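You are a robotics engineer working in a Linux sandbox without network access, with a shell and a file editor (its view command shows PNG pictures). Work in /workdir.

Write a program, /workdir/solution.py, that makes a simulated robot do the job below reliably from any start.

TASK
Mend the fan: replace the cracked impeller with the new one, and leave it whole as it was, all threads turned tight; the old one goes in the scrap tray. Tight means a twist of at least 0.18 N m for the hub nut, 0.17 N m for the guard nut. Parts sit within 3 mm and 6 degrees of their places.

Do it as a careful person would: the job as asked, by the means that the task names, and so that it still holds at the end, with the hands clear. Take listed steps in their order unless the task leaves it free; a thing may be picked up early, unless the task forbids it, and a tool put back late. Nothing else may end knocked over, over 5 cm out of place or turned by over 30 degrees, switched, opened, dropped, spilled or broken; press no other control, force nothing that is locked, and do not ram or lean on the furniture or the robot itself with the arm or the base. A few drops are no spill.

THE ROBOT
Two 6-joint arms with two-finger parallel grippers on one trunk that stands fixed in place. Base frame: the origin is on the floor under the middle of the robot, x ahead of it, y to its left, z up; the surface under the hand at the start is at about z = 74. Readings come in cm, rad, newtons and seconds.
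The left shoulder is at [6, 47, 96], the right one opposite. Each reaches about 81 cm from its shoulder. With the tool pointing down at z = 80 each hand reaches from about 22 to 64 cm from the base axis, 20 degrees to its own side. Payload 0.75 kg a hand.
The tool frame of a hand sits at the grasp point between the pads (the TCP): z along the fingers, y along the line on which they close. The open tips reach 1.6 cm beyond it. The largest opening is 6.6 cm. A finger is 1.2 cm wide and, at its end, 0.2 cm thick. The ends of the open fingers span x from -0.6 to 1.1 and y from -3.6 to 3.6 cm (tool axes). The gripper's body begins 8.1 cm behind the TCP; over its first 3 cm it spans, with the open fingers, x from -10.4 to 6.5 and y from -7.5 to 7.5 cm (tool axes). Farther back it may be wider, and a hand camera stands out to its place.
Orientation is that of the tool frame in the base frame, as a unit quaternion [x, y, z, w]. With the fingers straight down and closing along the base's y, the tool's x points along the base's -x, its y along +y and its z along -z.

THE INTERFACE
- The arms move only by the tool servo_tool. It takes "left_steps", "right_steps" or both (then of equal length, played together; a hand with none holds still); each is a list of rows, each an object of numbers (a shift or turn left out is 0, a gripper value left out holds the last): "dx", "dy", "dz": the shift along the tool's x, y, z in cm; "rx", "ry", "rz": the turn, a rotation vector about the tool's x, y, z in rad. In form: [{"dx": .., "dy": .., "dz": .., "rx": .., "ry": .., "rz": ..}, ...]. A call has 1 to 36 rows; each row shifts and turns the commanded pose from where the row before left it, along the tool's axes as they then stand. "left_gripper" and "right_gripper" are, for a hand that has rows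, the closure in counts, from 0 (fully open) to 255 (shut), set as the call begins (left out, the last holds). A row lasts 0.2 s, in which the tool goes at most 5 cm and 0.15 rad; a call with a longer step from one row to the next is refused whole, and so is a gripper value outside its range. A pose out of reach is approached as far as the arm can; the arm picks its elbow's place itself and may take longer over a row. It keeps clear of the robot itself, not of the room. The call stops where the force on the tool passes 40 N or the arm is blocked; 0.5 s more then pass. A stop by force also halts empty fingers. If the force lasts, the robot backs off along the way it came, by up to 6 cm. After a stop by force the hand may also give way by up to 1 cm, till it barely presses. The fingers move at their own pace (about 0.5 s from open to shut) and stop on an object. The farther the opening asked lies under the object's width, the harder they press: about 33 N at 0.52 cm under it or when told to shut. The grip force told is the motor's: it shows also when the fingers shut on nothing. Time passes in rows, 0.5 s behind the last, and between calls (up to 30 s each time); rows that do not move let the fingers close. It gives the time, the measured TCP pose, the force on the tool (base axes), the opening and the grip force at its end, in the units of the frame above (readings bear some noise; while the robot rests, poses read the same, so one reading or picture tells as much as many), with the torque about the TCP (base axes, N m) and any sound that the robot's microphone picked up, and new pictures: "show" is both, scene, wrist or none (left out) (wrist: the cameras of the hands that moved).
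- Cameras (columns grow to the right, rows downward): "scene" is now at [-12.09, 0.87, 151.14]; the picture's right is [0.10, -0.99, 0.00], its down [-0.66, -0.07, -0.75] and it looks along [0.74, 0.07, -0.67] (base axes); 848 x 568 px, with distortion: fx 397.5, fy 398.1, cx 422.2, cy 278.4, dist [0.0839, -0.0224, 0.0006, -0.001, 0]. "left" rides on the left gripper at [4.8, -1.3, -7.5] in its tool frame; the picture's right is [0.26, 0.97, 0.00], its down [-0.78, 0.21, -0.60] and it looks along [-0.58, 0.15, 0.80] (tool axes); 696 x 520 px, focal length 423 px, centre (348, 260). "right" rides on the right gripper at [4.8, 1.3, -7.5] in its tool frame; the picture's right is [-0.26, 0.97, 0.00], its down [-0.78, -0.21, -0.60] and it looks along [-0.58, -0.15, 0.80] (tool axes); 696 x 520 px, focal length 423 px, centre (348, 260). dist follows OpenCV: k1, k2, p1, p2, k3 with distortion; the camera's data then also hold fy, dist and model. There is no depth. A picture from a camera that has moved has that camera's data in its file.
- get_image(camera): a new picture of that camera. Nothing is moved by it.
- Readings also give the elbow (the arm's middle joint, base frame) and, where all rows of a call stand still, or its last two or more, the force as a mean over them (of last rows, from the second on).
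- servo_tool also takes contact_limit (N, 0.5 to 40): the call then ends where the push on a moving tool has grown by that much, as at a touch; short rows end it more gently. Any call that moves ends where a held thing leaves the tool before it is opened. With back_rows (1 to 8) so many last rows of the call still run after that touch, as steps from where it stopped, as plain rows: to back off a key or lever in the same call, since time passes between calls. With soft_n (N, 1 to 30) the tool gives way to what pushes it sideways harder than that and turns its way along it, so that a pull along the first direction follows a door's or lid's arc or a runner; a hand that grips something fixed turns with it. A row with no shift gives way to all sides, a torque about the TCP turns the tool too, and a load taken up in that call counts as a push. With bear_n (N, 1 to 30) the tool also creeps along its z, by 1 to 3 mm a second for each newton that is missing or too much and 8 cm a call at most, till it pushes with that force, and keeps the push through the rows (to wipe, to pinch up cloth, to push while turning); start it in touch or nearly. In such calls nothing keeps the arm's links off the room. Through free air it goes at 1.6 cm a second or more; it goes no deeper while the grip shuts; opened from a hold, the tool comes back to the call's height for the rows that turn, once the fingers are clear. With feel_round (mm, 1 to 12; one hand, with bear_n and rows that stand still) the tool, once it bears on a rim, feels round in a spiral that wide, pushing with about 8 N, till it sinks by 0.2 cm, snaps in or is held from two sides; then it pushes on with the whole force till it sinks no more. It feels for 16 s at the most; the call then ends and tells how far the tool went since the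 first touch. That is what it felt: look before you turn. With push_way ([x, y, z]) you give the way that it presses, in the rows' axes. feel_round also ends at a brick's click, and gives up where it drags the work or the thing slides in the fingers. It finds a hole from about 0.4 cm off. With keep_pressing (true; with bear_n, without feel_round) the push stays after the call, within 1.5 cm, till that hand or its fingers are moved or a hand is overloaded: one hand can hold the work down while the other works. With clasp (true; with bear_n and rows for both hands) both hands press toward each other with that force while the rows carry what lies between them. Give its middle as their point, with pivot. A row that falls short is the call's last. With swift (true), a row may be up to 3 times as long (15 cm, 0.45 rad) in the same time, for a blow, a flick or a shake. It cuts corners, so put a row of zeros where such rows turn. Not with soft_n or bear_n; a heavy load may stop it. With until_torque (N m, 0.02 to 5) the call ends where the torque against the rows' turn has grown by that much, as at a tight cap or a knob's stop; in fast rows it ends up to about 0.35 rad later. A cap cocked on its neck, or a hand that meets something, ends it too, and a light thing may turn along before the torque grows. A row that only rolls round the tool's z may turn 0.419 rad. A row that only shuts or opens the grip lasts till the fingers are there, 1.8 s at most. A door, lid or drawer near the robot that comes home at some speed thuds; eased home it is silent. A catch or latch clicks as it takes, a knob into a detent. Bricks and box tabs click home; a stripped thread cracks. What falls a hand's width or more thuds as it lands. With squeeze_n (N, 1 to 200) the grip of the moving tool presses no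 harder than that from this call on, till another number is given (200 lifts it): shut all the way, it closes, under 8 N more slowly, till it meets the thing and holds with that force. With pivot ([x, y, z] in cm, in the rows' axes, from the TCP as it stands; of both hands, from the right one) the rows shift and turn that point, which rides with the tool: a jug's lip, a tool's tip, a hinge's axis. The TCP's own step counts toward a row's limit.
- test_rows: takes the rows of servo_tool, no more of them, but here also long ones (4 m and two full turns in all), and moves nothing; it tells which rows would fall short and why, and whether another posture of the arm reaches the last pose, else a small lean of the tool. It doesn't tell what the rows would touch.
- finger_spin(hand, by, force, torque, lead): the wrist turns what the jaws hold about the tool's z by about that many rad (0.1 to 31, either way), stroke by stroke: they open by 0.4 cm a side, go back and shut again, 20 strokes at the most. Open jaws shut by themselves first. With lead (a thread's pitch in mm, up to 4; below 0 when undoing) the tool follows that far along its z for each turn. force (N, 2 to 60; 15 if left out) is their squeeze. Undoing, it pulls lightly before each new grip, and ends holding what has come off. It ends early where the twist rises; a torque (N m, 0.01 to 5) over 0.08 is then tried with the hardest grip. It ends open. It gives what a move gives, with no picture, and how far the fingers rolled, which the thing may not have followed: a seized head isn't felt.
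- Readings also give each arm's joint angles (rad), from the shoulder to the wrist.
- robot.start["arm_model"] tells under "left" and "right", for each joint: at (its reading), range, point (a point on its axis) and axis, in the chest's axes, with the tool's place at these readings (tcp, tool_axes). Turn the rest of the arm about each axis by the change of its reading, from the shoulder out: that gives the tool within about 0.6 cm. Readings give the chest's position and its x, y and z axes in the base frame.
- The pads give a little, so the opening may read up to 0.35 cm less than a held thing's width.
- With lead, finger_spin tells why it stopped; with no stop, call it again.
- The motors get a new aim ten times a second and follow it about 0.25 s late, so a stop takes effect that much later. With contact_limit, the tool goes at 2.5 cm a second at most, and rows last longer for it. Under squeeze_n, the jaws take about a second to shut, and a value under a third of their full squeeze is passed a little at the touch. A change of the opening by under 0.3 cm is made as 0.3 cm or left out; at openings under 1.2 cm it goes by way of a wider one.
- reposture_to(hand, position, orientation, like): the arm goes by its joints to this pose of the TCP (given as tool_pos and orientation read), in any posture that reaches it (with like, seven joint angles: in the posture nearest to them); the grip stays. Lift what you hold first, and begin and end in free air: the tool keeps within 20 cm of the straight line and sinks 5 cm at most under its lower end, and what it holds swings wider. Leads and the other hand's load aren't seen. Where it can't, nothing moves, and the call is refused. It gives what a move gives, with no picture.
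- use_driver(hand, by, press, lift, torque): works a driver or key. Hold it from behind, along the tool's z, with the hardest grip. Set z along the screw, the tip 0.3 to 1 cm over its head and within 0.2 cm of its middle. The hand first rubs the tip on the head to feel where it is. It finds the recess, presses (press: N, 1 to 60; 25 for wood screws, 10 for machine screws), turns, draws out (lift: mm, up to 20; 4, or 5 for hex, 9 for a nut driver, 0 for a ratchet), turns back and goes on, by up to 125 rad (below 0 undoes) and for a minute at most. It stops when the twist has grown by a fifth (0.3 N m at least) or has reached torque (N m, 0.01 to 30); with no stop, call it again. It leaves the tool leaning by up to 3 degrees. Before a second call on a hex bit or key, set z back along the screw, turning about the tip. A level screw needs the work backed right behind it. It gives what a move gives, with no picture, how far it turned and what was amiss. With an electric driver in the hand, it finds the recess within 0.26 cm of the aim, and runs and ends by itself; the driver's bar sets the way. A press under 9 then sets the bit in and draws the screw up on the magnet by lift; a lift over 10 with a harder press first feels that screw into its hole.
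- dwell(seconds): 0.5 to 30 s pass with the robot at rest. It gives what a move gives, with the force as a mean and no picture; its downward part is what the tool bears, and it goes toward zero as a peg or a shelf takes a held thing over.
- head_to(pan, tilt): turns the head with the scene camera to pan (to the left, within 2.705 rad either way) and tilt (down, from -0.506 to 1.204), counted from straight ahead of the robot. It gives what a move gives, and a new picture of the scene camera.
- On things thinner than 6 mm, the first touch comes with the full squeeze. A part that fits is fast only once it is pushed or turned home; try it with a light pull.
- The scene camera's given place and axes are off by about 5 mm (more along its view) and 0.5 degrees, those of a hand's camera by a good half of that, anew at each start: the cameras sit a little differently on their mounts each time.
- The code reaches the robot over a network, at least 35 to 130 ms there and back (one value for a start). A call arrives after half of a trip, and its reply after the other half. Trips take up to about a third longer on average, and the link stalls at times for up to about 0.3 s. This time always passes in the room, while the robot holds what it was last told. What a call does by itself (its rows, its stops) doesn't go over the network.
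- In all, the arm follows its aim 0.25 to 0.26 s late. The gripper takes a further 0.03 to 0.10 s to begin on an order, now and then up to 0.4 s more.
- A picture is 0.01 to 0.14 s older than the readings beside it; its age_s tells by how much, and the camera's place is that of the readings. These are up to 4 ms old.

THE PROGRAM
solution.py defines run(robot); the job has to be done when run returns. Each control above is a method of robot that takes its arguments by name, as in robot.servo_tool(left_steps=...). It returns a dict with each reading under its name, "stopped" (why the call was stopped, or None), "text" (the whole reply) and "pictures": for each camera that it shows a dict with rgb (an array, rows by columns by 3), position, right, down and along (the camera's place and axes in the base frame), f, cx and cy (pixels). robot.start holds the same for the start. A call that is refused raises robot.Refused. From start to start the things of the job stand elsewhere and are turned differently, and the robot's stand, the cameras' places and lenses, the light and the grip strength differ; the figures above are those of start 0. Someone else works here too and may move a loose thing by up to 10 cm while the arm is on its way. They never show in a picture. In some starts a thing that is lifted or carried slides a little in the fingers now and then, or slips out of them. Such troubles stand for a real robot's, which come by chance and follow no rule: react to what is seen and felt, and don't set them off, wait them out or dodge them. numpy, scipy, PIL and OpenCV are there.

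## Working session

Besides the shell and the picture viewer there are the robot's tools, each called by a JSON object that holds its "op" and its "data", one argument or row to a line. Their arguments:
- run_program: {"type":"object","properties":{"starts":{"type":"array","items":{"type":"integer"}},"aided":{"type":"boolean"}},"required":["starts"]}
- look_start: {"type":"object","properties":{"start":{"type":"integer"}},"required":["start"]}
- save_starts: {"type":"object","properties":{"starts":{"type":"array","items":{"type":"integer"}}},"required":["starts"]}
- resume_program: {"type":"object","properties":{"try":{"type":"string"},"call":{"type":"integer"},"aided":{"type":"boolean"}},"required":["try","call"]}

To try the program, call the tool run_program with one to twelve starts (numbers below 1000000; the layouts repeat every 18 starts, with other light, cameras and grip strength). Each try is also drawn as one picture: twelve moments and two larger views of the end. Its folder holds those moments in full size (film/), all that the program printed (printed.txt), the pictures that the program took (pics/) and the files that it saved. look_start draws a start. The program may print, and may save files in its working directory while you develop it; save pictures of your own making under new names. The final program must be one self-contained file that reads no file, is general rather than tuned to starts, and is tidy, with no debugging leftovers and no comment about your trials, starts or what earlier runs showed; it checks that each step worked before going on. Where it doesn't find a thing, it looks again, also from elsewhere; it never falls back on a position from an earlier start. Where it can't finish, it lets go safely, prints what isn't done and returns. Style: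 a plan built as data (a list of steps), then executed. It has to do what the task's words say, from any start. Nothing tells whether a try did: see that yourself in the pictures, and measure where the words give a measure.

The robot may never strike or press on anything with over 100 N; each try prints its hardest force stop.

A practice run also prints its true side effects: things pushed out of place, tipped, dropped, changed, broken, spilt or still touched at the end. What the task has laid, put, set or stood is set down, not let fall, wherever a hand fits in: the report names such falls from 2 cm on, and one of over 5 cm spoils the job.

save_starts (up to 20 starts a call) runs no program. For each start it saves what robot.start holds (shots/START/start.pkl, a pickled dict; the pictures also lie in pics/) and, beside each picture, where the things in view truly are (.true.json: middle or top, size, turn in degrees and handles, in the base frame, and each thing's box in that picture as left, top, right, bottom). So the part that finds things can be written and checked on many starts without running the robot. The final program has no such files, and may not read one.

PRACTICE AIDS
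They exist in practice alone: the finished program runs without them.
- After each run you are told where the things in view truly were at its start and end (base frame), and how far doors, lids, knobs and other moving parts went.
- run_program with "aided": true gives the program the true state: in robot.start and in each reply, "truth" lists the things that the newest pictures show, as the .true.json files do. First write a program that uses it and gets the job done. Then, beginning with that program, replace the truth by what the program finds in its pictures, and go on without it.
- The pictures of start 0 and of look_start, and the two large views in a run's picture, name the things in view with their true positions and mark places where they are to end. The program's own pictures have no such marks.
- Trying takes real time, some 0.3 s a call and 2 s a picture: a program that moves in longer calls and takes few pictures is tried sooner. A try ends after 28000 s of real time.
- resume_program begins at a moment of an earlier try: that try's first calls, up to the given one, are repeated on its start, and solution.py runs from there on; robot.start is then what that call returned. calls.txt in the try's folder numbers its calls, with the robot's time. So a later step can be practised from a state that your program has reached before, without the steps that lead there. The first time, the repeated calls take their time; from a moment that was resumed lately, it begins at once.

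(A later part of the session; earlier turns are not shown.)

```bash
cd /workdir && cat src/p1*.py src/p3*.py src/p4*.py
```

```text
from collections import namedtuple
from contextlib import suppress
from itertools import chain, combinations, product

import cv2
import numpy as np
from scipy import ndimage
from scipy.spatial.transform import Rotation

TABLE = 74.0
UP = np.array([0.0, 0.0, 1.0])
TURN = 2 * np.pi
THIRD = TURN / 3
PITCH = 0.1


# ---------------------------------------------------------------- geometry

def pose(p=(0, 0, 0), turn=(0, 0, 0)):
    """A 4 x 4 pose from a place and a rotation vector or matrix."""
    T = np.eye(4)
    turn = np.asarray(turn, float)
    T[:3, :3] = (Rotation.from_matrix(turn) if turn.ndim == 2 else Rotation.from_rotvec(turn)).as_matrix()
    T[:3, 3] = p
    return T


def spin(angle):
    return pose(turn=(0, 0, angle))


def tip(angle):
    return pose(turn=(0, angle, 0))


def lifted(T, dz):
    return pose((0, 0, dz)) @ T


def apply(T, points):
    return np.asarray(points, float) @ T[:3, :3].T + T[:3, 3]


def rotvec(R):
    return Rotation.from_matrix(R[:3, :3]).as_rotvec()


def difference(A, B):
    """Shift and turn, in the base's axes, that lead from pose B to pose A."""
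    return np.r_[A[:3, 3] - B[:3, 3], rotvec(A[:3, :3] @ B[:3, :3].T)]


def nudged(T, step):
    return pose(T[:3, 3] + step[:3], pose(turn=step[3:])[:3, :3] @ T[:3, :3])


def heading(T):
    return np.arctan2(T[1, 0], T[0, 0])


def wrap(angle, period=2 * np.pi):
    return (angle + period / 2) % period - period / 2


def length(v):
    return float(np.linalg.norm(v))


inverse = np.linalg.inv
DOWNWARD = pose(turn=(np.pi, 0, 0))      # a tool that points down, its x along the x of the thing


# ---------------------------------------------------------------- the parts, each upright on its own foot (cm)

class D:
    post_r = 9.9
    plate, plate_top = 10.95, 0.7
    nut_r, nut_neck, nut_head, nut_top, nut_seat, ridges = 1.22, 0.78, 1.05, 2.15, 10.6, 18
    ring_r = [3.0, 4.1, 5.2, 6.3, 7.4, 8.4]
    ring_z = [12.82, 12.82, 12.71, 12.375, 11.73, 10.64]
    wire, spoke = 0.14, 0.195
    knob_r, knob_foot, knob_top = 1.97, 12.48, 14.26
    rim_in, rim_out, rim_top = 8.112, 8.427, 10.14
    lug_half, lug_end = 1.06, 10.77
    stud_r, stud_face, stud_top = 0.3, 0.205, 11.35
    hub_nut_r, hub_nut_neck, hub_nut_head, hub_nut_top, hub_seat = 1.474, 0.78, 1.08, 2.11, 9.91
    hub_r, hub_top, hub_foot, shaft_top = 2.15, 4.1, 5.8, 10.88
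    hub_face, hub_side, bore = 1.953, 3.9, 0.437
    blade_r = [2.6, 5.0, 7.4, 7.37, 7.37, 7.37, 7.37, 6.4, 5.2]
    blade_a = [-0.177, -0.059, 0.0, -0.22, -0.44, -0.66, -0.889, -0.952, -1.022]
    blade_z = [2.07, 1.97, 1.89, 1.69, 1.32, 0.99, 0.65, 0.61, 0.54]
    eyelet_r, eyelet_top = 0.9, 10.56
    tray_x, tray_y, tray_floor, tray_belly, tray_top = 9.95, 9.2, 0.4, 1.3, 3.45


def post(k, z=0.0):
    return spin(k * THIRD) @ pose((D.post_r, 0, z))


def mounted(T, shape):
    back = inverse(T)
    return lambda eye: placed(T, shape(apply(back, eye)))


def together(*shapes):
    return lambda eye: joined([shape(eye) for shape in shapes])


def guard_nut(eye):
    return drum(eye, D.nut_r, D.nut_head, D.nut_top, 36, kind=BLUE, weight=2.0)


def hub_nut(eye):
    return drum(eye, D.hub_nut_r, D.hub_nut_head, D.hub_nut_top, 40, kind=RED, weight=2.0)


def stack(drums, kind):
    """The silhouette, from any side, of two cylinders (radius, bottom, top) on one axis."""
    def shape(eye):
        parts = []
        for (r, bottom, top), other in zip(drums, drums[::-1]):
            edges = []
            for z, sense in ((bottom, -1), (top, 1)):
                rim = circle(r, z, 40, kind=kind)
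                edges.append(only(rim._replace(outward=rim.outward + sense * UP), (rim.outward @ eye > r) != (sense * (eye[2] - z) > 0)))
                out = spin(np.arctan2(eye[1], eye[0]) + sense * np.arccos(r / max(r, length(eye[:2]))))[:3, 0]
                edges.append(line(r * out + bottom * UP, r * out + top * UP, 4, outward=out, kind=kind))
            edges = joined(edges)
            rays = edges.points[:, None] + np.linspace(-3, 3, 61)[:, None] * (edges.points - eye)[:, None] / length(eye)
            beyond = np.max([np.linalg.norm(rays[..., :2], axis=2) - other[0], other[1] - rays[..., 2], rays[..., 2] - other[2]], 0)
            parts.append(only(edges, beyond.min(1) > 0.03))
        return joined(parts)
    return shape


fallen_guard_nut = stack(((D.nut_r, D.nut_head, D.nut_top), (D.nut_neck, 0, D.nut_head)), BLUE)
fallen_hub_nut = stack(((D.hub_nut_r, D.hub_nut_head, D.hub_nut_top), (D.hub_nut_neck, 0, D.hub_nut_head)), RED)


def hub(eye):
    face, side = circle(D.hub_face, D.hub_top, 36), circle(D.hub_r, D.hub_side, 36)
    return joined([face, only(side, side.outward @ eye > 0), circle(D.bore, D.hub_top, 16, kind=DARK, weight=2.0)])


def blade_corners():
    return np.c_[D.blade_r * np.cos(D.blade_a), D.blade_r * np.sin(D.blade_a), D.blade_z]


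def blades(eye):
    corners = blade_corners()
    blade = joined([line(a, b, 5) for a, b in zip(corners, corners[1:])])
    edges = joined([placed(spin(k * 2 * np.pi / 5), blade) for k in range(5)])
    return only(edges, ~behind(eye, edges.points, D.hub_r + 0.1, 0, D.hub_top))


impeller = together(hub, blades)


def lug(eye):
    """A lug and its stud, in the frame of their post."""
    root, end = D.rim_out + 0.15 - D.post_r, D.lug_end - D.post_r
    corners = [(x, side * D.lug_half, D.rim_top) for x, side in ((root, -1), (end, -1), (end, 1), (root, 1))]
    return joined([line(a, b, 10) for a, b in zip(corners, corners[1:])] + [circle(D.stud_face, D.stud_top, 12)])


def frame(eye):
    rim = [circle(D.rim_out, D.rim_top, 90), circle(D.rim_in, D.rim_top, 90)]
    return joined(rim + [placed(post(k), lug(eye)) for k in range(3)] + [plate(eye)])


def slab(eye, halves, foot, top, corner, kind):
    """The silhouette of a flat box without its corners, seen from above."""
    sides = []
    for k in range(4):
        x, y = halves[k % 2], halves[1 - k % 2] - corner
        side = placed(spin(k * np.pi / 2), line((x, -y, top), (x, y, top), 36, outward=np.array([1, 0, 0]), kind=kind))
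        if side.outward[0] @ eye > x:
            side.points[:, 2] = foot
        sides.append(side)
    return joined(sides)


def plate(eye):
    edges = slab(eye, (D.plate, D.plate), 0, D.plate_top, 0, BLUE)
    return only(edges, ~behind(eye, edges.points, 8.8, 5, 11.5))


def tray(eye):
    return slab(eye, (D.tray_x, D.tray_y), D.tray_belly, D.tray_top, 1.5, RED)


def guard(eye):
    """The guard, in the frame of the fan that it sits on."""
    parts = [circle(r, z, int(10 * r), radius=D.wire, kind=DARK) for r, z in zip(D.ring_r, D.ring_z)]
    bends = np.c_[D.ring_r, np.zeros(6), D.ring_z]
    spoke = joined([line(a + 0.25 * (b - a), a + 0.75 * (b - a), 3, radius=D.spoke, kind=DARK) for a, b in zip(bends, bends[1:])])
    wires = joined(parts + [placed(spin(k * np.pi / 3), spoke) for k in range(6)])
    wires = only(wires, ~behind(eye, wires.points, D.knob_r + 0.2, D.knob_foot, D.knob_top))
    return joined([wires, drum(eye, D.knob_r, D.knob_foot, D.knob_top, 40)])


def eyelet(eye):
    rim = drum(eye, D.eyelet_r, D.rim_top, D.eyelet_top, 24, kind=DARK, weight=2.0)
    return only(rim, rim.outward[:, 0] > -0.9)


def stud(eye):
    """A stud that stands out of its eyelet, with what shows of the lug."""
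    edges = lug(eye)
    edges = only(edges, ~behind(eye, edges.points, D.eyelet_r + 0.15, D.rim_top, D.eyelet_top))
    shoulder = circle(D.stud_r, D.stud_top - 0.1, 16, kind=WHITE, weight=2.0)
    across = np.cross(UP, eye) / length(eye[:2])
    sides = [line(D.stud_r * out + 10.8 * UP, D.stud_r * out + 11.2 * UP, 4, outward=out, kind=WHITE, weight=2.0)
             for out in (across, -across)]
    return joined([edges, only(shoulder, shoulder.outward @ eye < 0)] + sides)


GUARD_SEAT = pose((0, 0, D.rim_top))
loose_guard = mounted(inverse(GUARD_SEAT), together(guard, *(mounted(post(k), eyelet) for k in range(3))))


def knurl(view, T):
    """By how much a guard nut at pose T has to be turned for its ridges to meet those in the picture; None if they don't show."""
    def far_rim(eye):
        rim = circle(D.nut_r, D.nut_top - 0.05, 180, kind=BLUE)
        return only(rim, rim.outward @ eye < -0.15 * length(eye[:2]))

    offset, clear, _, _ = view.match(far_rim, T, 5)
    if clear.sum() < 25:
        return None
    out = view.trace(far_rim, T)[0].outward @ T[:3, :3]
    around = np.arctan2(out[:, 1], out[:, 0])
    waves = np.array([wave(n * around) for n in (D.ridges, 1, 2) for wave in (np.cos, np.sin)] + [np.ones(len(out))]).T
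    weight = clear
    for _ in range(3):
        parts = np.linalg.lstsq(waves * weight[:, None], offset * weight, rcond=None)[0]
        weight = clear / (1 + ((offset - waves @ parts) / 0.8) ** 2)
    return np.arctan2(parts[1], parts[0]) / D.ridges if length(parts[:2]) > 0.3 else None


# Groups of points whose convex hulls cover a part, to mask it out of a picture while it is held.

def rings(r, *heights):
    return np.concatenate([circle(r, z, 16).points for z in heights])


def guard_hulls():
    hulls = [rings(D.knob_r, D.knob_foot, D.knob_top)] + [apply(post(k), rings(D.eyelet_r, D.rim_top, D.eyelet_top)) for k in range(3)]
    bends = np.c_[[D.knob_r] + D.ring_r, np.zeros(7), D.ring_z[:1] + D.ring_z]
    wires = [circle(r, z, 30).points[np.arange(-1, 30)] for r, z in zip(D.ring_r, D.ring_z)]
    for wire in wires + [apply(spin(k * np.pi / 3), bends) for k in range(6)]:
        hulls += list(np.stack([wire[1:], wire[:-1]], 1))
    return [hull - D.rim_top * UP for hull in hulls]


NUT_HULLS = [np.r_[rings(D.nut_r, D.nut_head, D.nut_top), rings(D.nut_neck, 0)]]
HUB_NUT_HULLS = [np.r_[rings(D.hub_nut_r, D.hub_nut_head, D.hub_nut_top), rings(D.hub_nut_neck, 0)]]
IMPELLER_HULLS = [rings(D.hub_r, 0, D.hub_top)] + [apply(spin(k * 2 * np.pi / 5), np.r_[blade_corners(), [[1.6, -1.5, 0.3], [2.1, -0.3, 2.1]]])
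                                                   for k in range(5)]
PLATE_CORNERS = D.plate * np.array([[1, 1, 0], [-1, 1, 0], [-1, -1, 0], [1, -1, 0]])
FAN_HULLS = [PLATE_CORNERS, np.r_[rings(9.2, 0, 12), rings(3, D.knob_top)]] + [apply(post(k), rings(1.4, 0, 13)) for k in range(3)]
# ---------------------------------------------------------------- an arm with its hand

JOINTS = [0, 1, 3, 4, 5, 6]                                  # the third reading is a dummy
STICTION = np.array([6, -13, 10, 8, 8, 9]) * 1e-3            # rad that a joint trails by; signs keep the wiggle small
WIDEST = 6.6
ROLL_LIMIT = 2.88


class Trouble(Exception):
    """A step didn't work."""


class OutOfReach(Trouble):
    pass


def camera_pose(picture):
    return pose(picture["position"], np.stack([picture[axis] for axis in ("right", "down", "along")], 1))


class Hand:
    def __init__(self, robot, side):
        self.robot, self.side = robot, side
        model = robot.start["arm_model"][side]
        chest = pose(robot.start["chest position"], np.array(robot.start["chest axes"]).T)
        self.zero = np.array(model["at"])[JOINTS]
        self.points = apply(chest, np.array(model["point"])[JOINTS])
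        self.axes = np.array(model["axis"])[JOINTS] @ chest[:3, :3].T
        self.axes /= np.linalg.norm(self.axes, axis=1)[:, None]
        self.rest = chest @ pose(model["tcp"], np.array(model["tool_axes"]).T)
        self.roll_sense = np.sign(self.axes[5] @ self.rest[:3, 2])
        self.shoulder = self.points[0, :2]
        self.read(robot.start)
        self.aim, self.lag = self.tool, np.zeros(6)
        self.load, self.held = None, None                    # the loose part in the fingers, and its pose in the tool's frame
        self.mount = inverse(self.tool) @ camera_pose(robot.start["pictures"][side])

    def read(self, reply):
        side = self.side
        self.joints = np.array(reply[side + "_joint angles"])[JOINTS]
        self.tool = pose(reply[side + "_tool_pos"], Rotation.from_quat(reply[side + "_orientation"]).as_matrix())
        self.force, self.torque = np.array(reply[side + "_wrist_force"]), np.array(reply[side + "_torque"])
        self.opening, self.wrist = reply[side + "_opening"], self.roll_sense * self.joints[5]
        self.latest = None                                   # the picture taken since

    def forward(self, joints):
        """The tool's pose at these joint angles, and how it changes with each of them."""
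        T, axes, points = np.eye(4), [], []
        for axis, point, angle in zip(self.axes, self.points, joints - self.zero):
            axes.append(T[:3, :3] @ axis)
            points.append(apply(T, point))
            T = T @ pose(point, axis * angle) @ pose(-point)
        T = T @ self.rest
        return T, np.r_[np.cross(axes, T[:3, 3] - points).T, np.transpose(axes)]

    def solve(self, T):
        """Joint angles for a pose of the tool."""
        joints = self.joints.copy()
        for _ in range(60):
            now, slope = self.forward(joints)
            step = np.linalg.lstsq(slope, difference(T, now), rcond=None)[0]
            joints += step * min(1, 0.4 / (np.abs(step).max() + 1e-12))
            if np.abs(step).max() < 1e-5:
                joints[5] = wrap(joints[5])
                return joints
        raise OutOfReach("a place is out of the %s arm's reach" % self.side)

    def outward(self, T):
        way = np.r_[T[:2, 3] - self.shoulder, 0]
        return way / length(way)

    def reaches(self, T, spare=1.0):
        try:
            self.solve(pose(spare * self.outward(T)) @ T)
        except OutOfReach:
            return False
        return True

    def within_reach(self, T, spare=1.0):
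        """T, drawn towards the shoulder as far as it has to be."""
        for _ in range(30):
            if self.reaches(T, spare):
                break
            T = pose(-self.outward(T)) @ T
        return T

    def roll_at(self, T):
        """The wrist's roll at a pose, counted about the tool's z."""
        return self.roll_sense * self.solve(self.within_reach(T, 0))[5]

    def rolled(self, T, roll):
        """The same place and lean as T, with the wrist at this roll."""
        return T @ spin(roll - self.roll_at(T))

    def over(self, T, tips, roll=None, lean=None):
        """The tool on the z axis of pose T with its tips at some height.

        It is turned like T, or has the wrist at a roll, or leans outward with the camera on top.
        """
        tool = T @ pose((0, 0, tips))
        if lean is not None:
            out = self.outward(T)
            tool = tool @ spin(np.arctan2(out[1], out[0]) + 0.35 - heading(T))
        tool = tool @ DOWNWARD @ tip(lean or 0) @ pose((0, 0, -FINGER_TIP))
        return tool if roll is None else self.rolled(tool, roll)

    def carrying(self, T, roll):
        """The upright tool's pose that puts its round load at T, turned so that the wrist is at this roll."""
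        for _ in range(3):
            T = T @ spin(self.roll_at(T @ inverse(self.held)) - roll)
        return T @ inverse(self.held)

    def strain(self, T):
        """How ill a pose and the way down to it suit the arm: 0 if well, and endless if they can't be had."""
        try:
            joints = np.array([self.solve(P) for P in (pose(self.outward(T)) @ T, T, self.within_reach(lifted(T, 12)))])
        except OutOfReach:
            return np.inf
        swivel, bend, roll = joints[:, 3:].T
        if np.abs(roll).max() > ROLL_LIMIT or np.ptp(roll) > 1.5 or np.abs(swivel).max() > 1.3 or bend.min() < 0.25 or bend.max() > 2.1:
            return np.inf
        return 2 * max(0.6 - bend.min(), 0)

    def lean_for(self, T, tips):
        """The least lean with which the tips get to this height over T."""
        for lean in np.arange(0, 0.66, 0.05):
            if self.reaches(self.over(T, tips, lean=lean), 1.5):
                return lean
        raise OutOfReach("a part lies out of the %s arm's reach" % self.side)

    def play(self, poses, width=None):
        """Runs the commanded pose through these poses, and sees to it that the arm isn't stopped and keeps its load."""
        for first in range(0, len(poses), 36):
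            rows, aim = [], self.aim
            for T in poses[first:first + 36]:
                step, aim = inverse(aim) @ T, T
                rows.append(dict(zip(("dx", "dy", "dz", "rx", "ry", "rz"), map(float, np.r_[step[:3, 3], rotvec(step)]))))
            order = {self.side + "_steps": rows}
            if width is not None:
                order[self.side + "_gripper"] = int(round(255 * (1 - width / WIDEST)))
            reply = self.robot.servo_tool(**order)
            self.read(reply)
            self.aim = self.tool if reply["stopped"] else aim
            if self.load and (self.opening < 0.5 or "left the tool" in (reply["stopped"] or "")):
                part, self.load = self.load, None
                part.pose, part.astray = self.tool @ self.held, True
                raise Trouble("the %s slipped out of the fingers" % part.name)
            if reply["stopped"]:
                raise Trouble("the %s arm was stopped: %s" % (self.side, reply["stopped"]))

    def way(self, T, step=3.5, first=None):
        """Poses on the straight way from the commanded pose to T, the wrist rolling within its range."""
        first = self.aim if first is None else first
        rolls = self.roll_at(first), self.roll_at(T)
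        start = first @ spin(-rolls[0])
        change = difference(T @ spin(-rolls[1]), start)
        turn = length(change[3:]) + abs(rolls[1] - rolls[0])
        count = int(np.ceil(max(length(change[:3]) / step, turn / 0.14, 1)))
        return [nudged(start, change * t) @ spin(np.interp(t, (0, 1), rolls)) for t in np.arange(1, count + 1) / count]

    def move(self, T, width=None):
        self.play(self.way(nudged(T, self.lag)), width)

    def shift(self, by, step=3.5):
        self.play(self.way(pose(by) @ self.aim, step))

    def travel(self, T, height, width=None):
        """Goes to T by way of a safe height."""
        here, goal = nudged(self.aim, -self.lag), self.within_reach(T)
        stations = [self.within_reach(lifted(P, height - P[2, 3])) for P in (here, goal) if P[2, 3] < height - 0.5]
        poses = []
        for station in stations + [goal]:
            poses += self.way(nudged(station, self.lag), first=poses[-1] if poses else None)
        self.play(poses, width)

    def grip(self, width):
        self.play([self.aim], width)

    def roll(self, to, rise=0.0, width=None):
        """Rolls the wrist; with a width, the fingers go there first."""
        angle = to - self.roll_at(self.aim)
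        count = int(np.ceil(abs(angle) / 0.41 + 1e-6))
        self.play([self.aim @ pose((0, 0, -rise * t), (0, 0, angle * t)) for t in np.arange(width is None, count + 1) / count], width)

    def settle(self, T, within=0.1, tries=2):
        """Brings the read pose to T: a dying wiggle frees the joints from their friction, and what is left is corrected."""
        slope = self.forward(self.solve(T))[1]
        for _ in range(tries):
            goal = nudged(T, self.lag)
            self.play(self.way(goal) + [nudged(goal, slope @ STICTION * 1.5 * (1 - 0.08 * i) * (-1) ** i) for i in range(10)] + [goal])
            miss = difference(T, self.tool)
            self.lag = self.lag + miss
            if length(miss[:3]) < within and length(miss[3:]) < 0.012:
                break

    def wiggle(self):
        slope = self.forward(self.joints)[1]
        self.play([nudged(self.aim, slope @ STICTION * 1.3 * (1 - 0.08 * i) * (-1) ** i) for i in range(10)] + [self.aim])

    def run_up(self, T):
        """A step back from T, from which each joint comes in the way that it goes on turning when the tool sinks."""
        slope = self.forward(self.solve(T))[1]
        sinking = np.linalg.solve(slope, np.r_[-UP, 0, 0, 0])
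        return -2.6 * slope @ (np.where(np.abs(sinking) > 0.001, np.sign(sinking), 1) * np.abs(STICTION))

    def poise(self, T, within=0.08, tries=3):
        """Brings the read pose to T so that the tool can sink from there without swerving."""
        back = self.run_up(T)
        for _ in range(tries):
            goal = nudged(T, self.lag)
            self.play(self.way(nudged(goal, back)) + [nudged(goal, back * t) for t in (1, 0.75, 0.5, 0.25, 0)])
            miss = difference(T, self.tool)
            self.lag = self.lag + miss * (1 if length(miss[:3]) > 0.25 else 0.5)
            if length(miss[:2]) < within and abs(miss[2]) < 0.25:
                break

    def tap(self, T):
        """Lifts off and comes down gently on T, and a little farther; gives where the tool got to from T."""
        back, goal = self.run_up(T), nudged(T, self.lag)
        self.play([lifted(self.aim, z) for z in (1, 2, 2)] + [nudged(lifted(goal, 0.4), back * t) for t in (1, 1, 0.7, 0.4, 0.15, 0)]
                  + [lifted(goal, z) for z in np.linspace(0.22, -0.25, 5)])
        miss = difference(T, self.tool)
        self.lag = self.lag + 0.3 * miss * [1, 1, 0, 0, 0, 1]
        return -miss[:3]

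    def lower(self, depth, step, force, down=-UP):
        """Sinks step by step until the tool bears on something; tells whether it does."""
        free = self.force[2]
        for _ in range(int(round(depth / step))):
            self.shift(step * down)
            if self.force[2] - free > force:
                return True
            free = min(free, (free + self.force[2]) / 2 + 0.5)
        return False

    def pull(self, height, step, force, up=UP):
        """Rises step by step; if that takes force, it goes back and tells that the thing in the fingers is fast."""
        start = self.aim
        for _ in range(int(round(height / step))):
            self.shift(step * up, 0.4)
            if self.force[2] < -force:
                self.play(self.way(start, 0.4))
                return True
        return False

    def picture(self):
        if self.latest is None:
            self.latest = self.robot.get_image(camera=self.side)["pictures"][self.side]
        return self.latest

    def look(self):
        view = View(self.picture(), self.tool @ self.mount)
        mask_fingers(view, self.tool, self.opening)
        return view

    def look_past_load(self):
        view = self.look()
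        for hull in self.load.hulls if self.load else ():
            view.mask(view.project(apply(self.tool @ self.held, hull)))
        return view

    def calibrate(self):
        """Finds where the camera sits on the hand, from the fingers' outlines at two openings."""
        sights = []
        for width in (WIDEST, 2.4):
            self.grip(width)
            sights.append((View(self.picture(), np.eye(4)), mounted(inverse(self.mount), fingers(self.opening))))
        spread = (0.3, 0.3, 0.3, 0.006, 0.006, 0.006)
        starts = search(*sights[0], [pose((0, 0, z)) for z in (-0.5, -0.25, 0, 0.25, 0.5)], 45, keep=5)
        fit = max((refine(sights, T, spread, prior=np.eye(4)) for T in starts), key=lambda fit: fit.support)
        if fit.support < 0.8:
            raise Trouble("the %s camera doesn't show the fingers clearly" % self.side)
        self.mount = self.mount @ inverse(fit.pose)
```

```bash
cd /workdir && cat src/p6*.py
```

```text
# ---------------------------------------------------------------- the bench: finding, taking and setting down

FAN_DOUBT = (1, 1, 1, 0.06, 0.06, 0.1)
NEAR_DOUBT = (0.5, 0.5, 0.5, 0.02, 0.02, 0.04)
PART_DOUBT = (0.6, 0.6, 0.6, 0.05, 0.05, 0.1)
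NUT_DOUBT = (0.4, 0.4, 0.3, 0.001, 0.001, 0.001)
RESTS = {"left": (28, 52, 102), "right": (30, -38, 102)}
LOOKOUTS = {"left": [(40, 45, 100), (38, 22, 100), (52, 35, 100)], "right": [(38, -22, 100), (35, -3, 100)]}
TABLE_MIDDLE = np.array([45, 15, TABLE])
PAD_MIDDLE = pose((0.07, 0, 0))

# outlines: upright and fallen; width: the opening that holds it; gape: the opening that goes round it;
# tips: their height over its foot in the grip; slant: the tilt at which a fallen nut rests
Kind = namedtuple("Kind", "outlines hulls width gape tips top radius colour slant")
GUARD_NUT = Kind((guard_nut, fallen_guard_nut), NUT_HULLS, 2.3, 3.2, 1.25, D.nut_top, D.nut_r, BLUE, 1.19)
HUB_NUT = Kind((hub_nut, fallen_hub_nut), HUB_NUT_HULLS, 2.8, 4.0, 1.1, D.hub_nut_top, D.hub_nut_r, RED, 1.0)
IMPELLER = Kind((impeller, impeller), IMPELLER_HULLS, 4.28, 5.6, 2.9, D.hub_top, 7.5, ANY, None)
GUARD = Kind((loose_guard, loose_guard), guard_hulls(), 3.78, 5.2, 3.26, D.knob_top - D.rim_top, 10.8, DARK, None)


class Part:
    """A part of the fan. Its seat is given in the fan's frame; a nut's angles are counted from there, anticlockwise."""

    def __init__(self, name, kind, seat, fitted=True, angle=0.0):
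        self.__dict__.update(kind._asdict())
        self.name, self.kind, self.seat, self.fitted = name, kind, seat, fitted
        self.is_nut = kind.slant is not None
        self.pose, self.astray = None, False
        self.hold = None                                     # the tool's pose in its frame, where the usual grip can't be had
        self.angle = self.snug = self.easy = angle           # where it is turned to, where it bears, and where it last ran easily
        self.awkward = 0                                     # the higher, the less is known of where a nut's corners are

    @property
    def shape(self):
        return self.outlines[self.hold is not None]

    @property
    def doubt(self):
        return NUT_DOUBT if self.is_nut and self.hold is None else PART_DOUBT

    @property
    def slack(self):
        return self.angle - self.snug

    @property
    def place(self):
        return self.seat @ pose((0, 0, PITCH * self.slack / TURN), (0, 0, self.angle))


def found(fit, what, least=0.5):
    if fit.support < least or fit.count < 8:
        raise Trouble("the %s doesn't show where it should be" % what)
    return fit.pose


def intrusion(relief, T, opening):
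    """How deep the hand at pose T would reach into things."""
    points = apply(T, hand_points(opening))
    return max((relief[cells(points)] - points[:, 2]).max(), 0)


class Bench:
    def __init__(self, robot):
        self.robot = robot
        self.left, self.right = Hand(robot, "left"), Hand(robot, "right")
        self.nuts = [Part("guard nut", GUARD_NUT, post(k, D.nut_seat), angle=-k * THIRD) for k in range(3)]
        self.guard = Part("guard", GUARD, GUARD_SEAT)
        self.hub_nut = Part("hub nut", HUB_NUT, pose((0, 0, D.hub_seat)))
        self.old = Part("cracked impeller", IMPELLER, pose((0, 0, D.hub_foot)))
        self.new = Part("new impeller", IMPELLER, self.old.seat, fitted=False)
        self.parts = self.nuts + [self.guard, self.hub_nut, self.old, self.new]
        self.fan = self.tray = self.free = self.tall = self.bearing = None
        self.skew = np.zeros(3)                              # from the head's chart to the left arm's readings
        camera = robot.start["pictures"]["scene"]
        now, wanted = np.array(camera["along"]), TABLE_MIDDLE - camera["position"]
        self.gaze = np.array(robot.start["head pan, tilt"]) + [
            np.arctan2(wanted[1], wanted[0]) - np.arctan2(now[1], now[0]), np.arcsin(now[2]) - np.arcsin(wanted[2] / length(wanted))]

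    # ---- getting about

    @property
    def floor(self):
        return TABLE if self.fan is None else max(self.fan[2, 3], TABLE - 0.5)

    def loose(self, but):
        return [part for part in self.parts if not (part.fitted or part is but)]

    def relief(self, but):
        """How high things stand over each cell, leaving out one part."""
        heights = np.where(GRID[..., 0] < ROBOT_FRONT + 1, 7.5, 25.0 * self.tall)
        fan, posts = self.fan[:3, 3], [(self.fan @ post(k))[:3, 3] for k in range(3)]
        heights[distance_from(self.tray[:3, 3]) < 12] = D.tray_top - 0.5
        heights[distance_from(fan) < 8.6] = D.ring_z[0] if self.guard.fitted else D.rim_top
        heights[distance_from(fan) < 7.4] = D.ring_z[0] if self.guard.fitted else D.hub_foot + 2
        drums = [(fan, 2.2, D.knob_top if self.guard.fitted else D.shaft_top)] + [(place, 1.3, D.nut_seat + 2) for place in posts]
        for part in self.loose(but):
            drums += [(part.pose[:3, 3], min(part.radius, 2.2), part.top), (part.pose[:3, 3], part.radius, 0.6 * part.top)]
        for place, radius, top in drums:
            heights = np.maximum(heights, top * (distance_from(place) < radius))
        return self.floor + ndimage.maximum_filter(heights, 5)

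    def handy_turn(self, hand, part, T, held, roll):
        """The turn about its axis with which a part is best put at T: clear of things, at ease, and near a roll of the wrist.

        Gives its drawback first.
        """
        relief, options = self.relief(part), []
        for turn in np.arange(36) * TURN / 36:
            tool = T @ spin(turn) @ inverse(held)
            drawback = hand.strain(tool) + 2 * intrusion(relief, tool, part.gape)
            if drawback < np.inf:
                options.append((drawback + 0.1 * abs(hand.roll_at(tool) - roll), drawback, turn))
        return min(options)[1:] if options else (np.inf, 0.0)

    def travel(self, hand, T, width=None):
        upended = any(part.astray or part.hold is not None for part in self.parts if not part.is_nut)
        hand.travel(T, self.floor + (26 if upended else 21.5 if hand.load is self.guard else 19.5), width)

    def rest(self, hand):
        T = hand.over(pose(RESTS[hand.side]), 0, 0.0)
        if hand.load:
            T = pose(np.r_[RESTS[hand.side][:2], TABLE + 22])
            T = T @ spin(self.handy_turn(hand, hand.load, T, hand.held, hand.wrist)[1]) @ inverse(hand.held)
        if length(difference(T, nudged(hand.aim, -hand.lag))) > 0.1:
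            self.travel(hand, T)

    def views(self):
        """Pictures of the table: from the head with the arms aside, then from the hands."""
        for pan in (0, 0.2, -0.2):
            for hand in (self.right, self.left):
                self.rest(hand)
            yield undistorted(self.robot.head_to(pan=float(self.gaze[0] + pan), tilt=float(self.gaze[1]))["pictures"]["scene"])
        for hand in (self.left, self.right):
            for place in [] if hand.load else LOOKOUTS[hand.side]:
                for roll in (0.0, 2.6):
                    self.travel(hand, hand.over(pose(place), 0, roll), WIDEST)
                    yield hand.look()
                    if hand is self.right:
                        self.rest(hand)
            self.rest(hand)

    def seek(self, spot, what):
        for view in self.views():
            T = spot(view)
            if T is not None:
                return view, T
        raise Trouble("the %s is nowhere to be seen" % what)

    # ---- the fan

    def fan_shape(self):
        if self.guard.fitted:
            return together(plate, guard, *(mounted(nut.place, guard_nut) if nut.fitted else mounted(post(k), eyelet)
                                            for k, nut in enumerate(self.nuts)))
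        if self.hub_nut.fitted:
            return together(frame, mounted(self.hub_nut.place, hub_nut))
        return together(frame, mounted(self.old.seat, hub)) if self.old.fitted or self.new.fitted else frame

    def sight_fan(self, hand, reach=30, doubt=FAN_DOUBT, turns=(0,), lifts=(0,)):
        view = hand.look_past_load()
        self.fan = found(locate(view, self.fan_shape(), self.fan, doubt, reach, turns, lifts), "fan", 0.42)
        return view

    def spot_any_fan(self, view):
        if all(nut.fitted for nut in self.nuts):
            return spot_fan(view)
        level = pose(np.r_[self.fan[:2, 3], TABLE]) @ spin(heading(self.fan))
        reach = int(12 * view.f / length(level[:3, 3] - view.camera[:3, 3]))
        fit = locate(view, self.fan_shape(), level, (1, 1, 0.3, 0.01, 0.01, 0.1), min(reach, 150), np.arange(-0.5, 0.51, 0.1))
        return fit.pose if fit.support > 0.45 and fit.count > 100 else None

    def find_fan(self, hand):
        """Looks at the whole fan from above, and about the table if it isn't there."""
        for last in (False, True):
            self.travel(hand, hand.over(pose(self.fan[:3, 3]), 26, 0.0), GUARD_NUT.gape)
            try:
                return self.sight_fan(hand, 72, turns=(-0.08, 0, 0.08), lifts=(-1, 0, 1))
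            except Trouble:
                if last:
                    raise
                self.fan = self.seek(self.spot_any_fan, "fan")[1]

    # ---- parts that have been moved or have fallen

    def look_round(self, hand, part, place, distances):
        """Pictures of a place from several sides, each from the least distance at which the hand fits in."""
        relief, taken = self.relief(part), []
        for distance, bearing in product(distances, heading(hand.tool) + np.arange(12) * TURN / 12):
            T = pose(place) @ spin(bearing) @ DOWNWARD @ pose(-apply(hand.mount, distance * UP))
            if all(abs(wrap(bearing - other)) > 1.5 for other in taken) and intrusion(relief + 3, T, WIDEST) == 0 and hand.strain(T) < 1:
                taken.append(bearing)
                self.travel(hand, T, WIDEST)
                yield hand.look()

    def suspects(self, view, part):
        """Poses at which a picture shows something like a part, other than its fellows."""
        fellows = [self.fan @ other.place if other.fitted else other.pose for other in self.parts if other.kind is part.kind and other is not part]
        if not part.is_nut:
            tops = [view.camera[:3, 3] + view.rays(middle)[0] * view.f * D.knob_r / radius for middle, radius in discs(view)]
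            fits = [tumbled(view, part.shape, part.top, top) for top in tops if -4 < top[2] - TABLE < 24]
            poses = [fit.pose for fit in sorted(fits, key=lambda fit: -fit.support) if fit.support > 0.65 and fit.count > 100]
            flat = spot_impeller(view) if part is self.new and view.camera[2, 3] > TABLE + 60 else None
            return [T for T in poses + [flat] if T is not None and all(length((T - other)[:2, 3]) > 6 for other in fellows)]
        poses = []
        for height in (0, D.hub_foot + 2, D.ring_z[2]):
            places = spot_nuts(view, part.colour, part.radius, height)
            for other in fellows:
                seen = view.on_plane(view.project(apply(other, UP)), TABLE + height + 1.2)[0, :2]
                places.sort(key=lambda place: length(place - seen))
                places = places[1:] if places and length(places[0] - seen) < 4 else places
            poses += [pose(np.r_[place, TABLE + height]) for place in places
                      if (length(place - self.fan[:2, 3]) < 11 if height else not self.tall[cells(place)])]
        return poses

    def inspect(self, hand, part, T):
        """The pose of a part that is suspected at T, from close by; None if it isn't there. A nut is seen from two sides."""
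        tilts = (part.slant, np.pi / 2) if T[2, 3] < TABLE + 1 else np.arange(1, 6) * np.pi / 6
        supports = []
        for view in self.look_round(hand, part, apply(T, 0.6 * part.top * UP), (20, 26, 32, 38)[not part.is_nut:]):
            near = [S for S in self.suspects(view, part) if length((S - T)[:3, 3]) < 4.5]
            if near and not part.is_nut:
                fits = [refine([(view, part.shape)], near[0] @ spin(turn), PART_DOUBT) for turn in np.arange(12) * THIRD / 12]
                return max(fits, key=lambda fit: fit.support).pose
            if near:
                T = min(near, key=lambda S: length((S - T)[:3, 3]))
                turns = [spin(heading(part.pose)), DOWNWARD] + [spin(a) @ tip(tilt) for a, tilt in product(np.arange(12) * TURN / 12, tilts)]
                fits = [refine([(view, part.outlines[1])], T @ pose(1.3 * UP) @ turn @ pose(-1.3 * UP), (1, 1, 1, 0.02, 0.02, 0.2)) for turn in turns]
                supports.append([fit.support for fit in fits])
            if len(supports) == 2:
                break
        if supports and np.mean(supports, 0).max() > 0.6:
            return fits[np.mean(supports, 0).argmax()].pose

    def hunt(self, hand, part):
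        """Finds a part that has gone astray, and a grip for it."""
        last, tried = np.r_[part.pose[:2, 3], TABLE + 3], []
        for view in chain(self.look_round(hand, part, last, (34, 40)), self.views()):
            for T in sorted(self.suspects(view, part), key=lambda T: length(T[:3, 3] - last) // 3):
                if all(length((T - other)[:3, 3]) > 3 for other in tried):
                    tried.append(T)
                    T = self.inspect(hand, part, T)
                    if T is not None:
                        part.pose = T
                        self.choose_grip(hand, part)
                        part.astray, part.awkward = False, part.awkward + 1
                        return
        raise Trouble("the %s is nowhere to be seen" % part.name)

    def choose_grip(self, hand, part):
        """Keeps to the usual grip if the part stands on the table with room about it, or else finds the best other one."""
        relief, part.hold = self.relief(part), None
        if part.pose[2, 2] > 0.98 and part.pose[2, 3] < self.floor + 2.5 and hand.reaches(hand.over(part.pose, part.top + 2, lean=0.3)):
            if part is self.guard:
                part.pose = min((part.pose @ spin(k * THIRD) for k in range(3)), key=lambda T: abs(hand.roll_at(hand.over(T @ spin(self.bearing), 3))))
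            T = self.grasp(hand, part, part.tips, *self.usual_grip(hand, part))
            if hand.strain(T) < np.inf and intrusion(relief, lifted(T, 0.5), part.gape) == 0:
                return
        options = []
        for bearing, lean in product(np.arange(24) * TURN / 24, np.arange(-2.7, 0.8, 0.1) if part.is_nut else np.arange(-0.6, 0.65, 0.1)):
            hold = pose((part.tips + 0.5) * UP) @ spin(bearing) @ DOWNWARD @ tip(lean) @ pose((0.55 - FINGER_TIP) * UP) @ PAD_MIDDLE
            T = part.pose @ hold
            depth = intrusion(relief - 0.3, T, part.gape + 0.8)
            if T[2, 2] < -0.6 and depth < 2.5:
                crooked = 2 * max(-0.8 - lean, 0) + 0.2 * (lean > 0) if part.is_nut else 1.1 * abs(lean)
                options.append((np.arccos(min(1, -T[2, 2])) + 3 * depth + crooked, hold))
        for _, hold in sorted(options, key=lambda option: option[0]):
            if hand.strain(part.pose @ hold) < 0.5 and hand.reaches(part.pose @ hold @ pose(-6 * UP)):
                part.hold = hold
                return
        raise Trouble("the %s lies where it can't be got at" % part.name)

    # ---- taking parts

    def sight(self, hand, part, reach=18, turns=(0,), lifts=(0,), doubt=None):
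        """Looks at a part; a guard nut's ridges correct its angle."""
        view = hand.look()
        if part.fitted and part.kind is GUARD_NUT:
            self.fan = refine([(view, self.fan_shape())], self.fan, NEAR_DOUBT, (12, 8, 6, 4, 3, 2)).pose
            part.pose = pose(part.pose[:3, 3], (self.fan @ part.place)[:3, :3])
        fit = locate(view, part.shape, part.pose, doubt or part.doubt, reach, turns, lifts)
        part.astray = not part.fitted
        part.pose, part.astray = found(fit, part.name), False
        if part.shape is guard_nut:
            slip = knurl(view, part.pose) or 0.0
            part.pose = part.pose @ spin(slip)
            part.angle += slip * part.fitted

    def usual_grip(self, hand, part):
        """The wrist's roll and the tool's lean with which an upright part is taken."""
        leans = part.kind is IMPELLER and part.hold is None
        return -2.8 if part.is_nut else None, hand.lean_for(part.pose, part.top + (7 if part.fitted else 2)) if leans else None

    def coming_hold(self, hand, part):
        """The pose that a part will have in the tool's frame, once it is taken."""
        return inverse(self.grasp(hand, part, part.tips, *self.usual_grip(hand, part))) @ part.pose

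    def grasp(self, hand, part, tips, roll=None, lean=None):
        if part.hold is not None:
            return part.pose @ part.hold @ pose((part.tips - tips) * UP)
        T = part.pose @ spin(self.bearing) if part is self.guard else part.pose
        return hand.over(T, tips, roll, lean) @ PAD_MIDDLE

    def centre(self, hand, part, tips, within, roll=None, lean=None, there=False):
        """Brings the open fingers to the middle of a part, by sight."""
        for attempt in range(4):
            if attempt or not there:
                hand.settle(self.grasp(hand, part, tips, roll, lean), within)
            self.sight(hand, part)
            miss = difference(hand.tool, self.grasp(hand, part, tips, roll, lean))
            miss = max(length(miss[:2]), abs(miss[2]) / 1.5)
            if miss < within:
                return
        if miss > 0.4:
            raise Trouble("the fingers don't get to the middle of the %s" % part.name)

    def check_grip(self, hand, part):
        if abs(hand.opening - part.width) > 0.3:
            raise Trouble("the fingers didn't close on the %s" % part.name)

    def sight_load(self, hand):
        """Finds anew how the load sits in the fingers: it may have slid, turned, or swung between the pads."""
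        part, view = hand.load, hand.look()
        turns = np.arange(-5, 6) * 0.03 if part is self.guard else (0,)
        fit = refine([(view, part.shape)], hand.tool @ hand.held, part.doubt)
        for swing in (0, 0.12, -0.12, 0.25, -0.25, 0.4, -0.4, 0.55, -0.55):
            if fit.support < 0.6 or (swing == 0 and part is self.guard):
                guess = hand.tool @ pose(1.3 * UP) @ tip(swing) @ pose(-1.3 * UP) @ hand.held
                fit = max(fit, locate(view, part.shape, guess, part.doubt, 30, turns), key=lambda fit: (fit.support - 0.2) * fit.count)
            if part.is_nut:
                break
        T = found(fit, part.name + " in the fingers", 0.35)
        if part.shape is guard_nut:
            T = T @ spin(knurl(view, T) or 0.0)
        hand.held = inverse(hand.tool) @ T

    def lift(self, hand, part, height, step, force):
        """Lifts the gripped part; tells whether it came."""
        hand.load, hand.held = part, inverse(hand.tool) @ part.pose
        fitted, part.fitted, part.astray = part.fitted, False, False
        if hand.pull(height, step, force, part.pose[:3, 2] if fitted else UP):
            hand.load, part.fitted, part.astray = None, fitted, not fitted
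            return False
        if part.is_nut and part.hold is not None:
            self.right_load(hand)
        else:
            self.sight_load(hand)
        return True

    def right_load(self, hand):
        """Counts a fallen nut as upright at the lean of the hand that stands it up, or else brings it nearer to that."""
        lean = np.arctan2(hand.held[0, 2], -hand.held[2, 2])
        lean = np.clip(lean if lean > -1.22 else lean + hand.load.slant, -0.75, 0.5)
        hand.held = pose(apply(hand.held, 1.5 * UP)) @ inverse(DOWNWARD @ tip(lean)) @ pose(-1.5 * UP)

    def pick(self, hand, part, roll=None, lean=None, height=3.0, step=1.0):
        """Takes a part that has just been seen from above."""
        self.centre(hand, part, part.top + (0.9 if part.hold is None else 1.6), 0.2, roll, lean)
        self.centre(hand, part, part.tips, 0.12, roll, lean)
        hand.grip(0)
        part.astray = not part.fitted
        self.check_grip(hand, part)
        if not self.lift(hand, part, height, step, 15):
            raise Trouble("the %s sticks" % part.name)

    def take(self, hand, part):
        """Takes a loose part, in whatever grip can be had."""
        if hand.load is part:
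            return
        if part.astray:
            self.hunt(hand, part)
        usual, (roll, lean) = part.hold is None, self.usual_grip(hand, part)
        self.travel(hand, self.grasp(hand, part, part.top + 5, roll, lean), part.gape if usual else part.gape + 0.8)
        turns = (0,) if part.is_nut else np.arange(0, TURN / 5, 0.1) if lean is not None else (-0.1, 0, 0.1)
        self.sight(hand, part, 75, turns, (-1, 0, 1), (1, 1, 1) + part.doubt[3:])
        self.pick(hand, part, roll, lean, 3.0 if usual else 7.0)

    def recover(self, part):
        """Sees to it that a loose part can be had in the usual grip."""
        if part.astray:
            self.hunt(self.left, part)
        if part.hold is not None:
            self.park(part)

    # ---- setting parts down

    def parking_spot(self, part, avoid=()):
        """A clear place on the table within the left arm's easy reach; the guard's is kept free from the first."""
        things = [(other.pose, other.radius) for other in self.loose(part)] + [(T, 3) for T in avoid]
        if part is not self.guard and self.guard.fitted and self.old.fitted:
            things.append((self.parking_spot(self.guard), GUARD.radius))
        fan = pose(-self.skew) @ self.fan
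        free = self.free & ~covered(apply(fan, PLATE_CORNERS))
        for T, radius in things:
            free &= distance_from(T[:3, 3] - self.skew) > radius
        reach, apart = distance_from(self.left.shoulder - self.skew[:2]), distance_from(fan[:3, 3])
        wanted = part.radius + (6 if part.is_nut else 3)
        cost = (3 * np.maximum(wanted - clearance(free), 0) + 5 * np.maximum(23.5 - apart, 0) + 0.05 * apart
                + 0.2 * np.maximum(np.abs(reach - 43) - 9, 0) + 5 * np.maximum(np.abs(reach - 42) - 14.5, 0))
        return pose(np.r_[GRID[np.unravel_index(cost.argmin(), cost.shape)] + self.skew[:2], self.fan[2, 3]])

    def hover(self, hand, part):
        """Carries the load to over a place that is clear and has room for the hand; gives the pose it is to have there."""
        options = []
        while len(options) < 10 and sum(drawback < 1 for drawback, _ in options) < 3:
            T = self.parking_spot(part, [T for _, T in options])
            drawback, turn = self.handy_turn(hand, part, T, hand.held, hand.wrist)
            options.append((drawback, T @ spin(turn)))
            if drawback < 1:
                self.travel(hand, lifted(options[-1][1], 6) @ inverse(hand.held))
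                chart = Chart(hand.look_past_load())
                under = chart.seen & (distance_from(T[:3, 3]) < part.radius + 2)
                if (under & ~chart.wood).sum() <= 0.25 * under.sum():
                    return options[-1][1]
        T = min(options[::-1], key=lambda option: max(option[0], 1))[1]
        self.travel(hand, lifted(T, 6) @ inverse(hand.held))
        return T

    def let_go(self, hand):
        part, hand.load = hand.load, None
        part.pose, part.astray = hand.tool @ hand.held, not part.fitted
        hand.grip(part.gape)
        hand.shift((0, 0, 3.5), 1)
        if part.hold is None or not part.is_nut:
            self.sight(hand, part, 30, (0,) if part.is_nut else (-0.1, -0.05, 0, 0.05, 0.1))

    def set_down(self, hand, part):
        """Stands the load on the table, and lets go once it bears."""
        T = self.hover(hand, part)
        if not part.is_nut:
            with suppress(Trouble):
                self.sight_load(hand)
        hand.move(lifted(T, 2.5) @ inverse(hand.held))
        if not hand.lower(5.5, 0.3, 6):
            raise Trouble("the %s doesn't come to rest" % part.name)
        self.let_go(hand)

    def park(self, part):
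        """Leaves a part standing on the table, where it can be had in the usual grip."""
        hand = self.left
        for _ in range(4):
            self.take(hand, part)
            self.set_down(hand, part)
            if part.astray:
                self.hunt(hand, part)
            elif part.hold is not None:
                self.choose_grip(hand, part)
            if part.hold is None:
                return
        raise Trouble("the %s doesn't stand up" % part.name)
```

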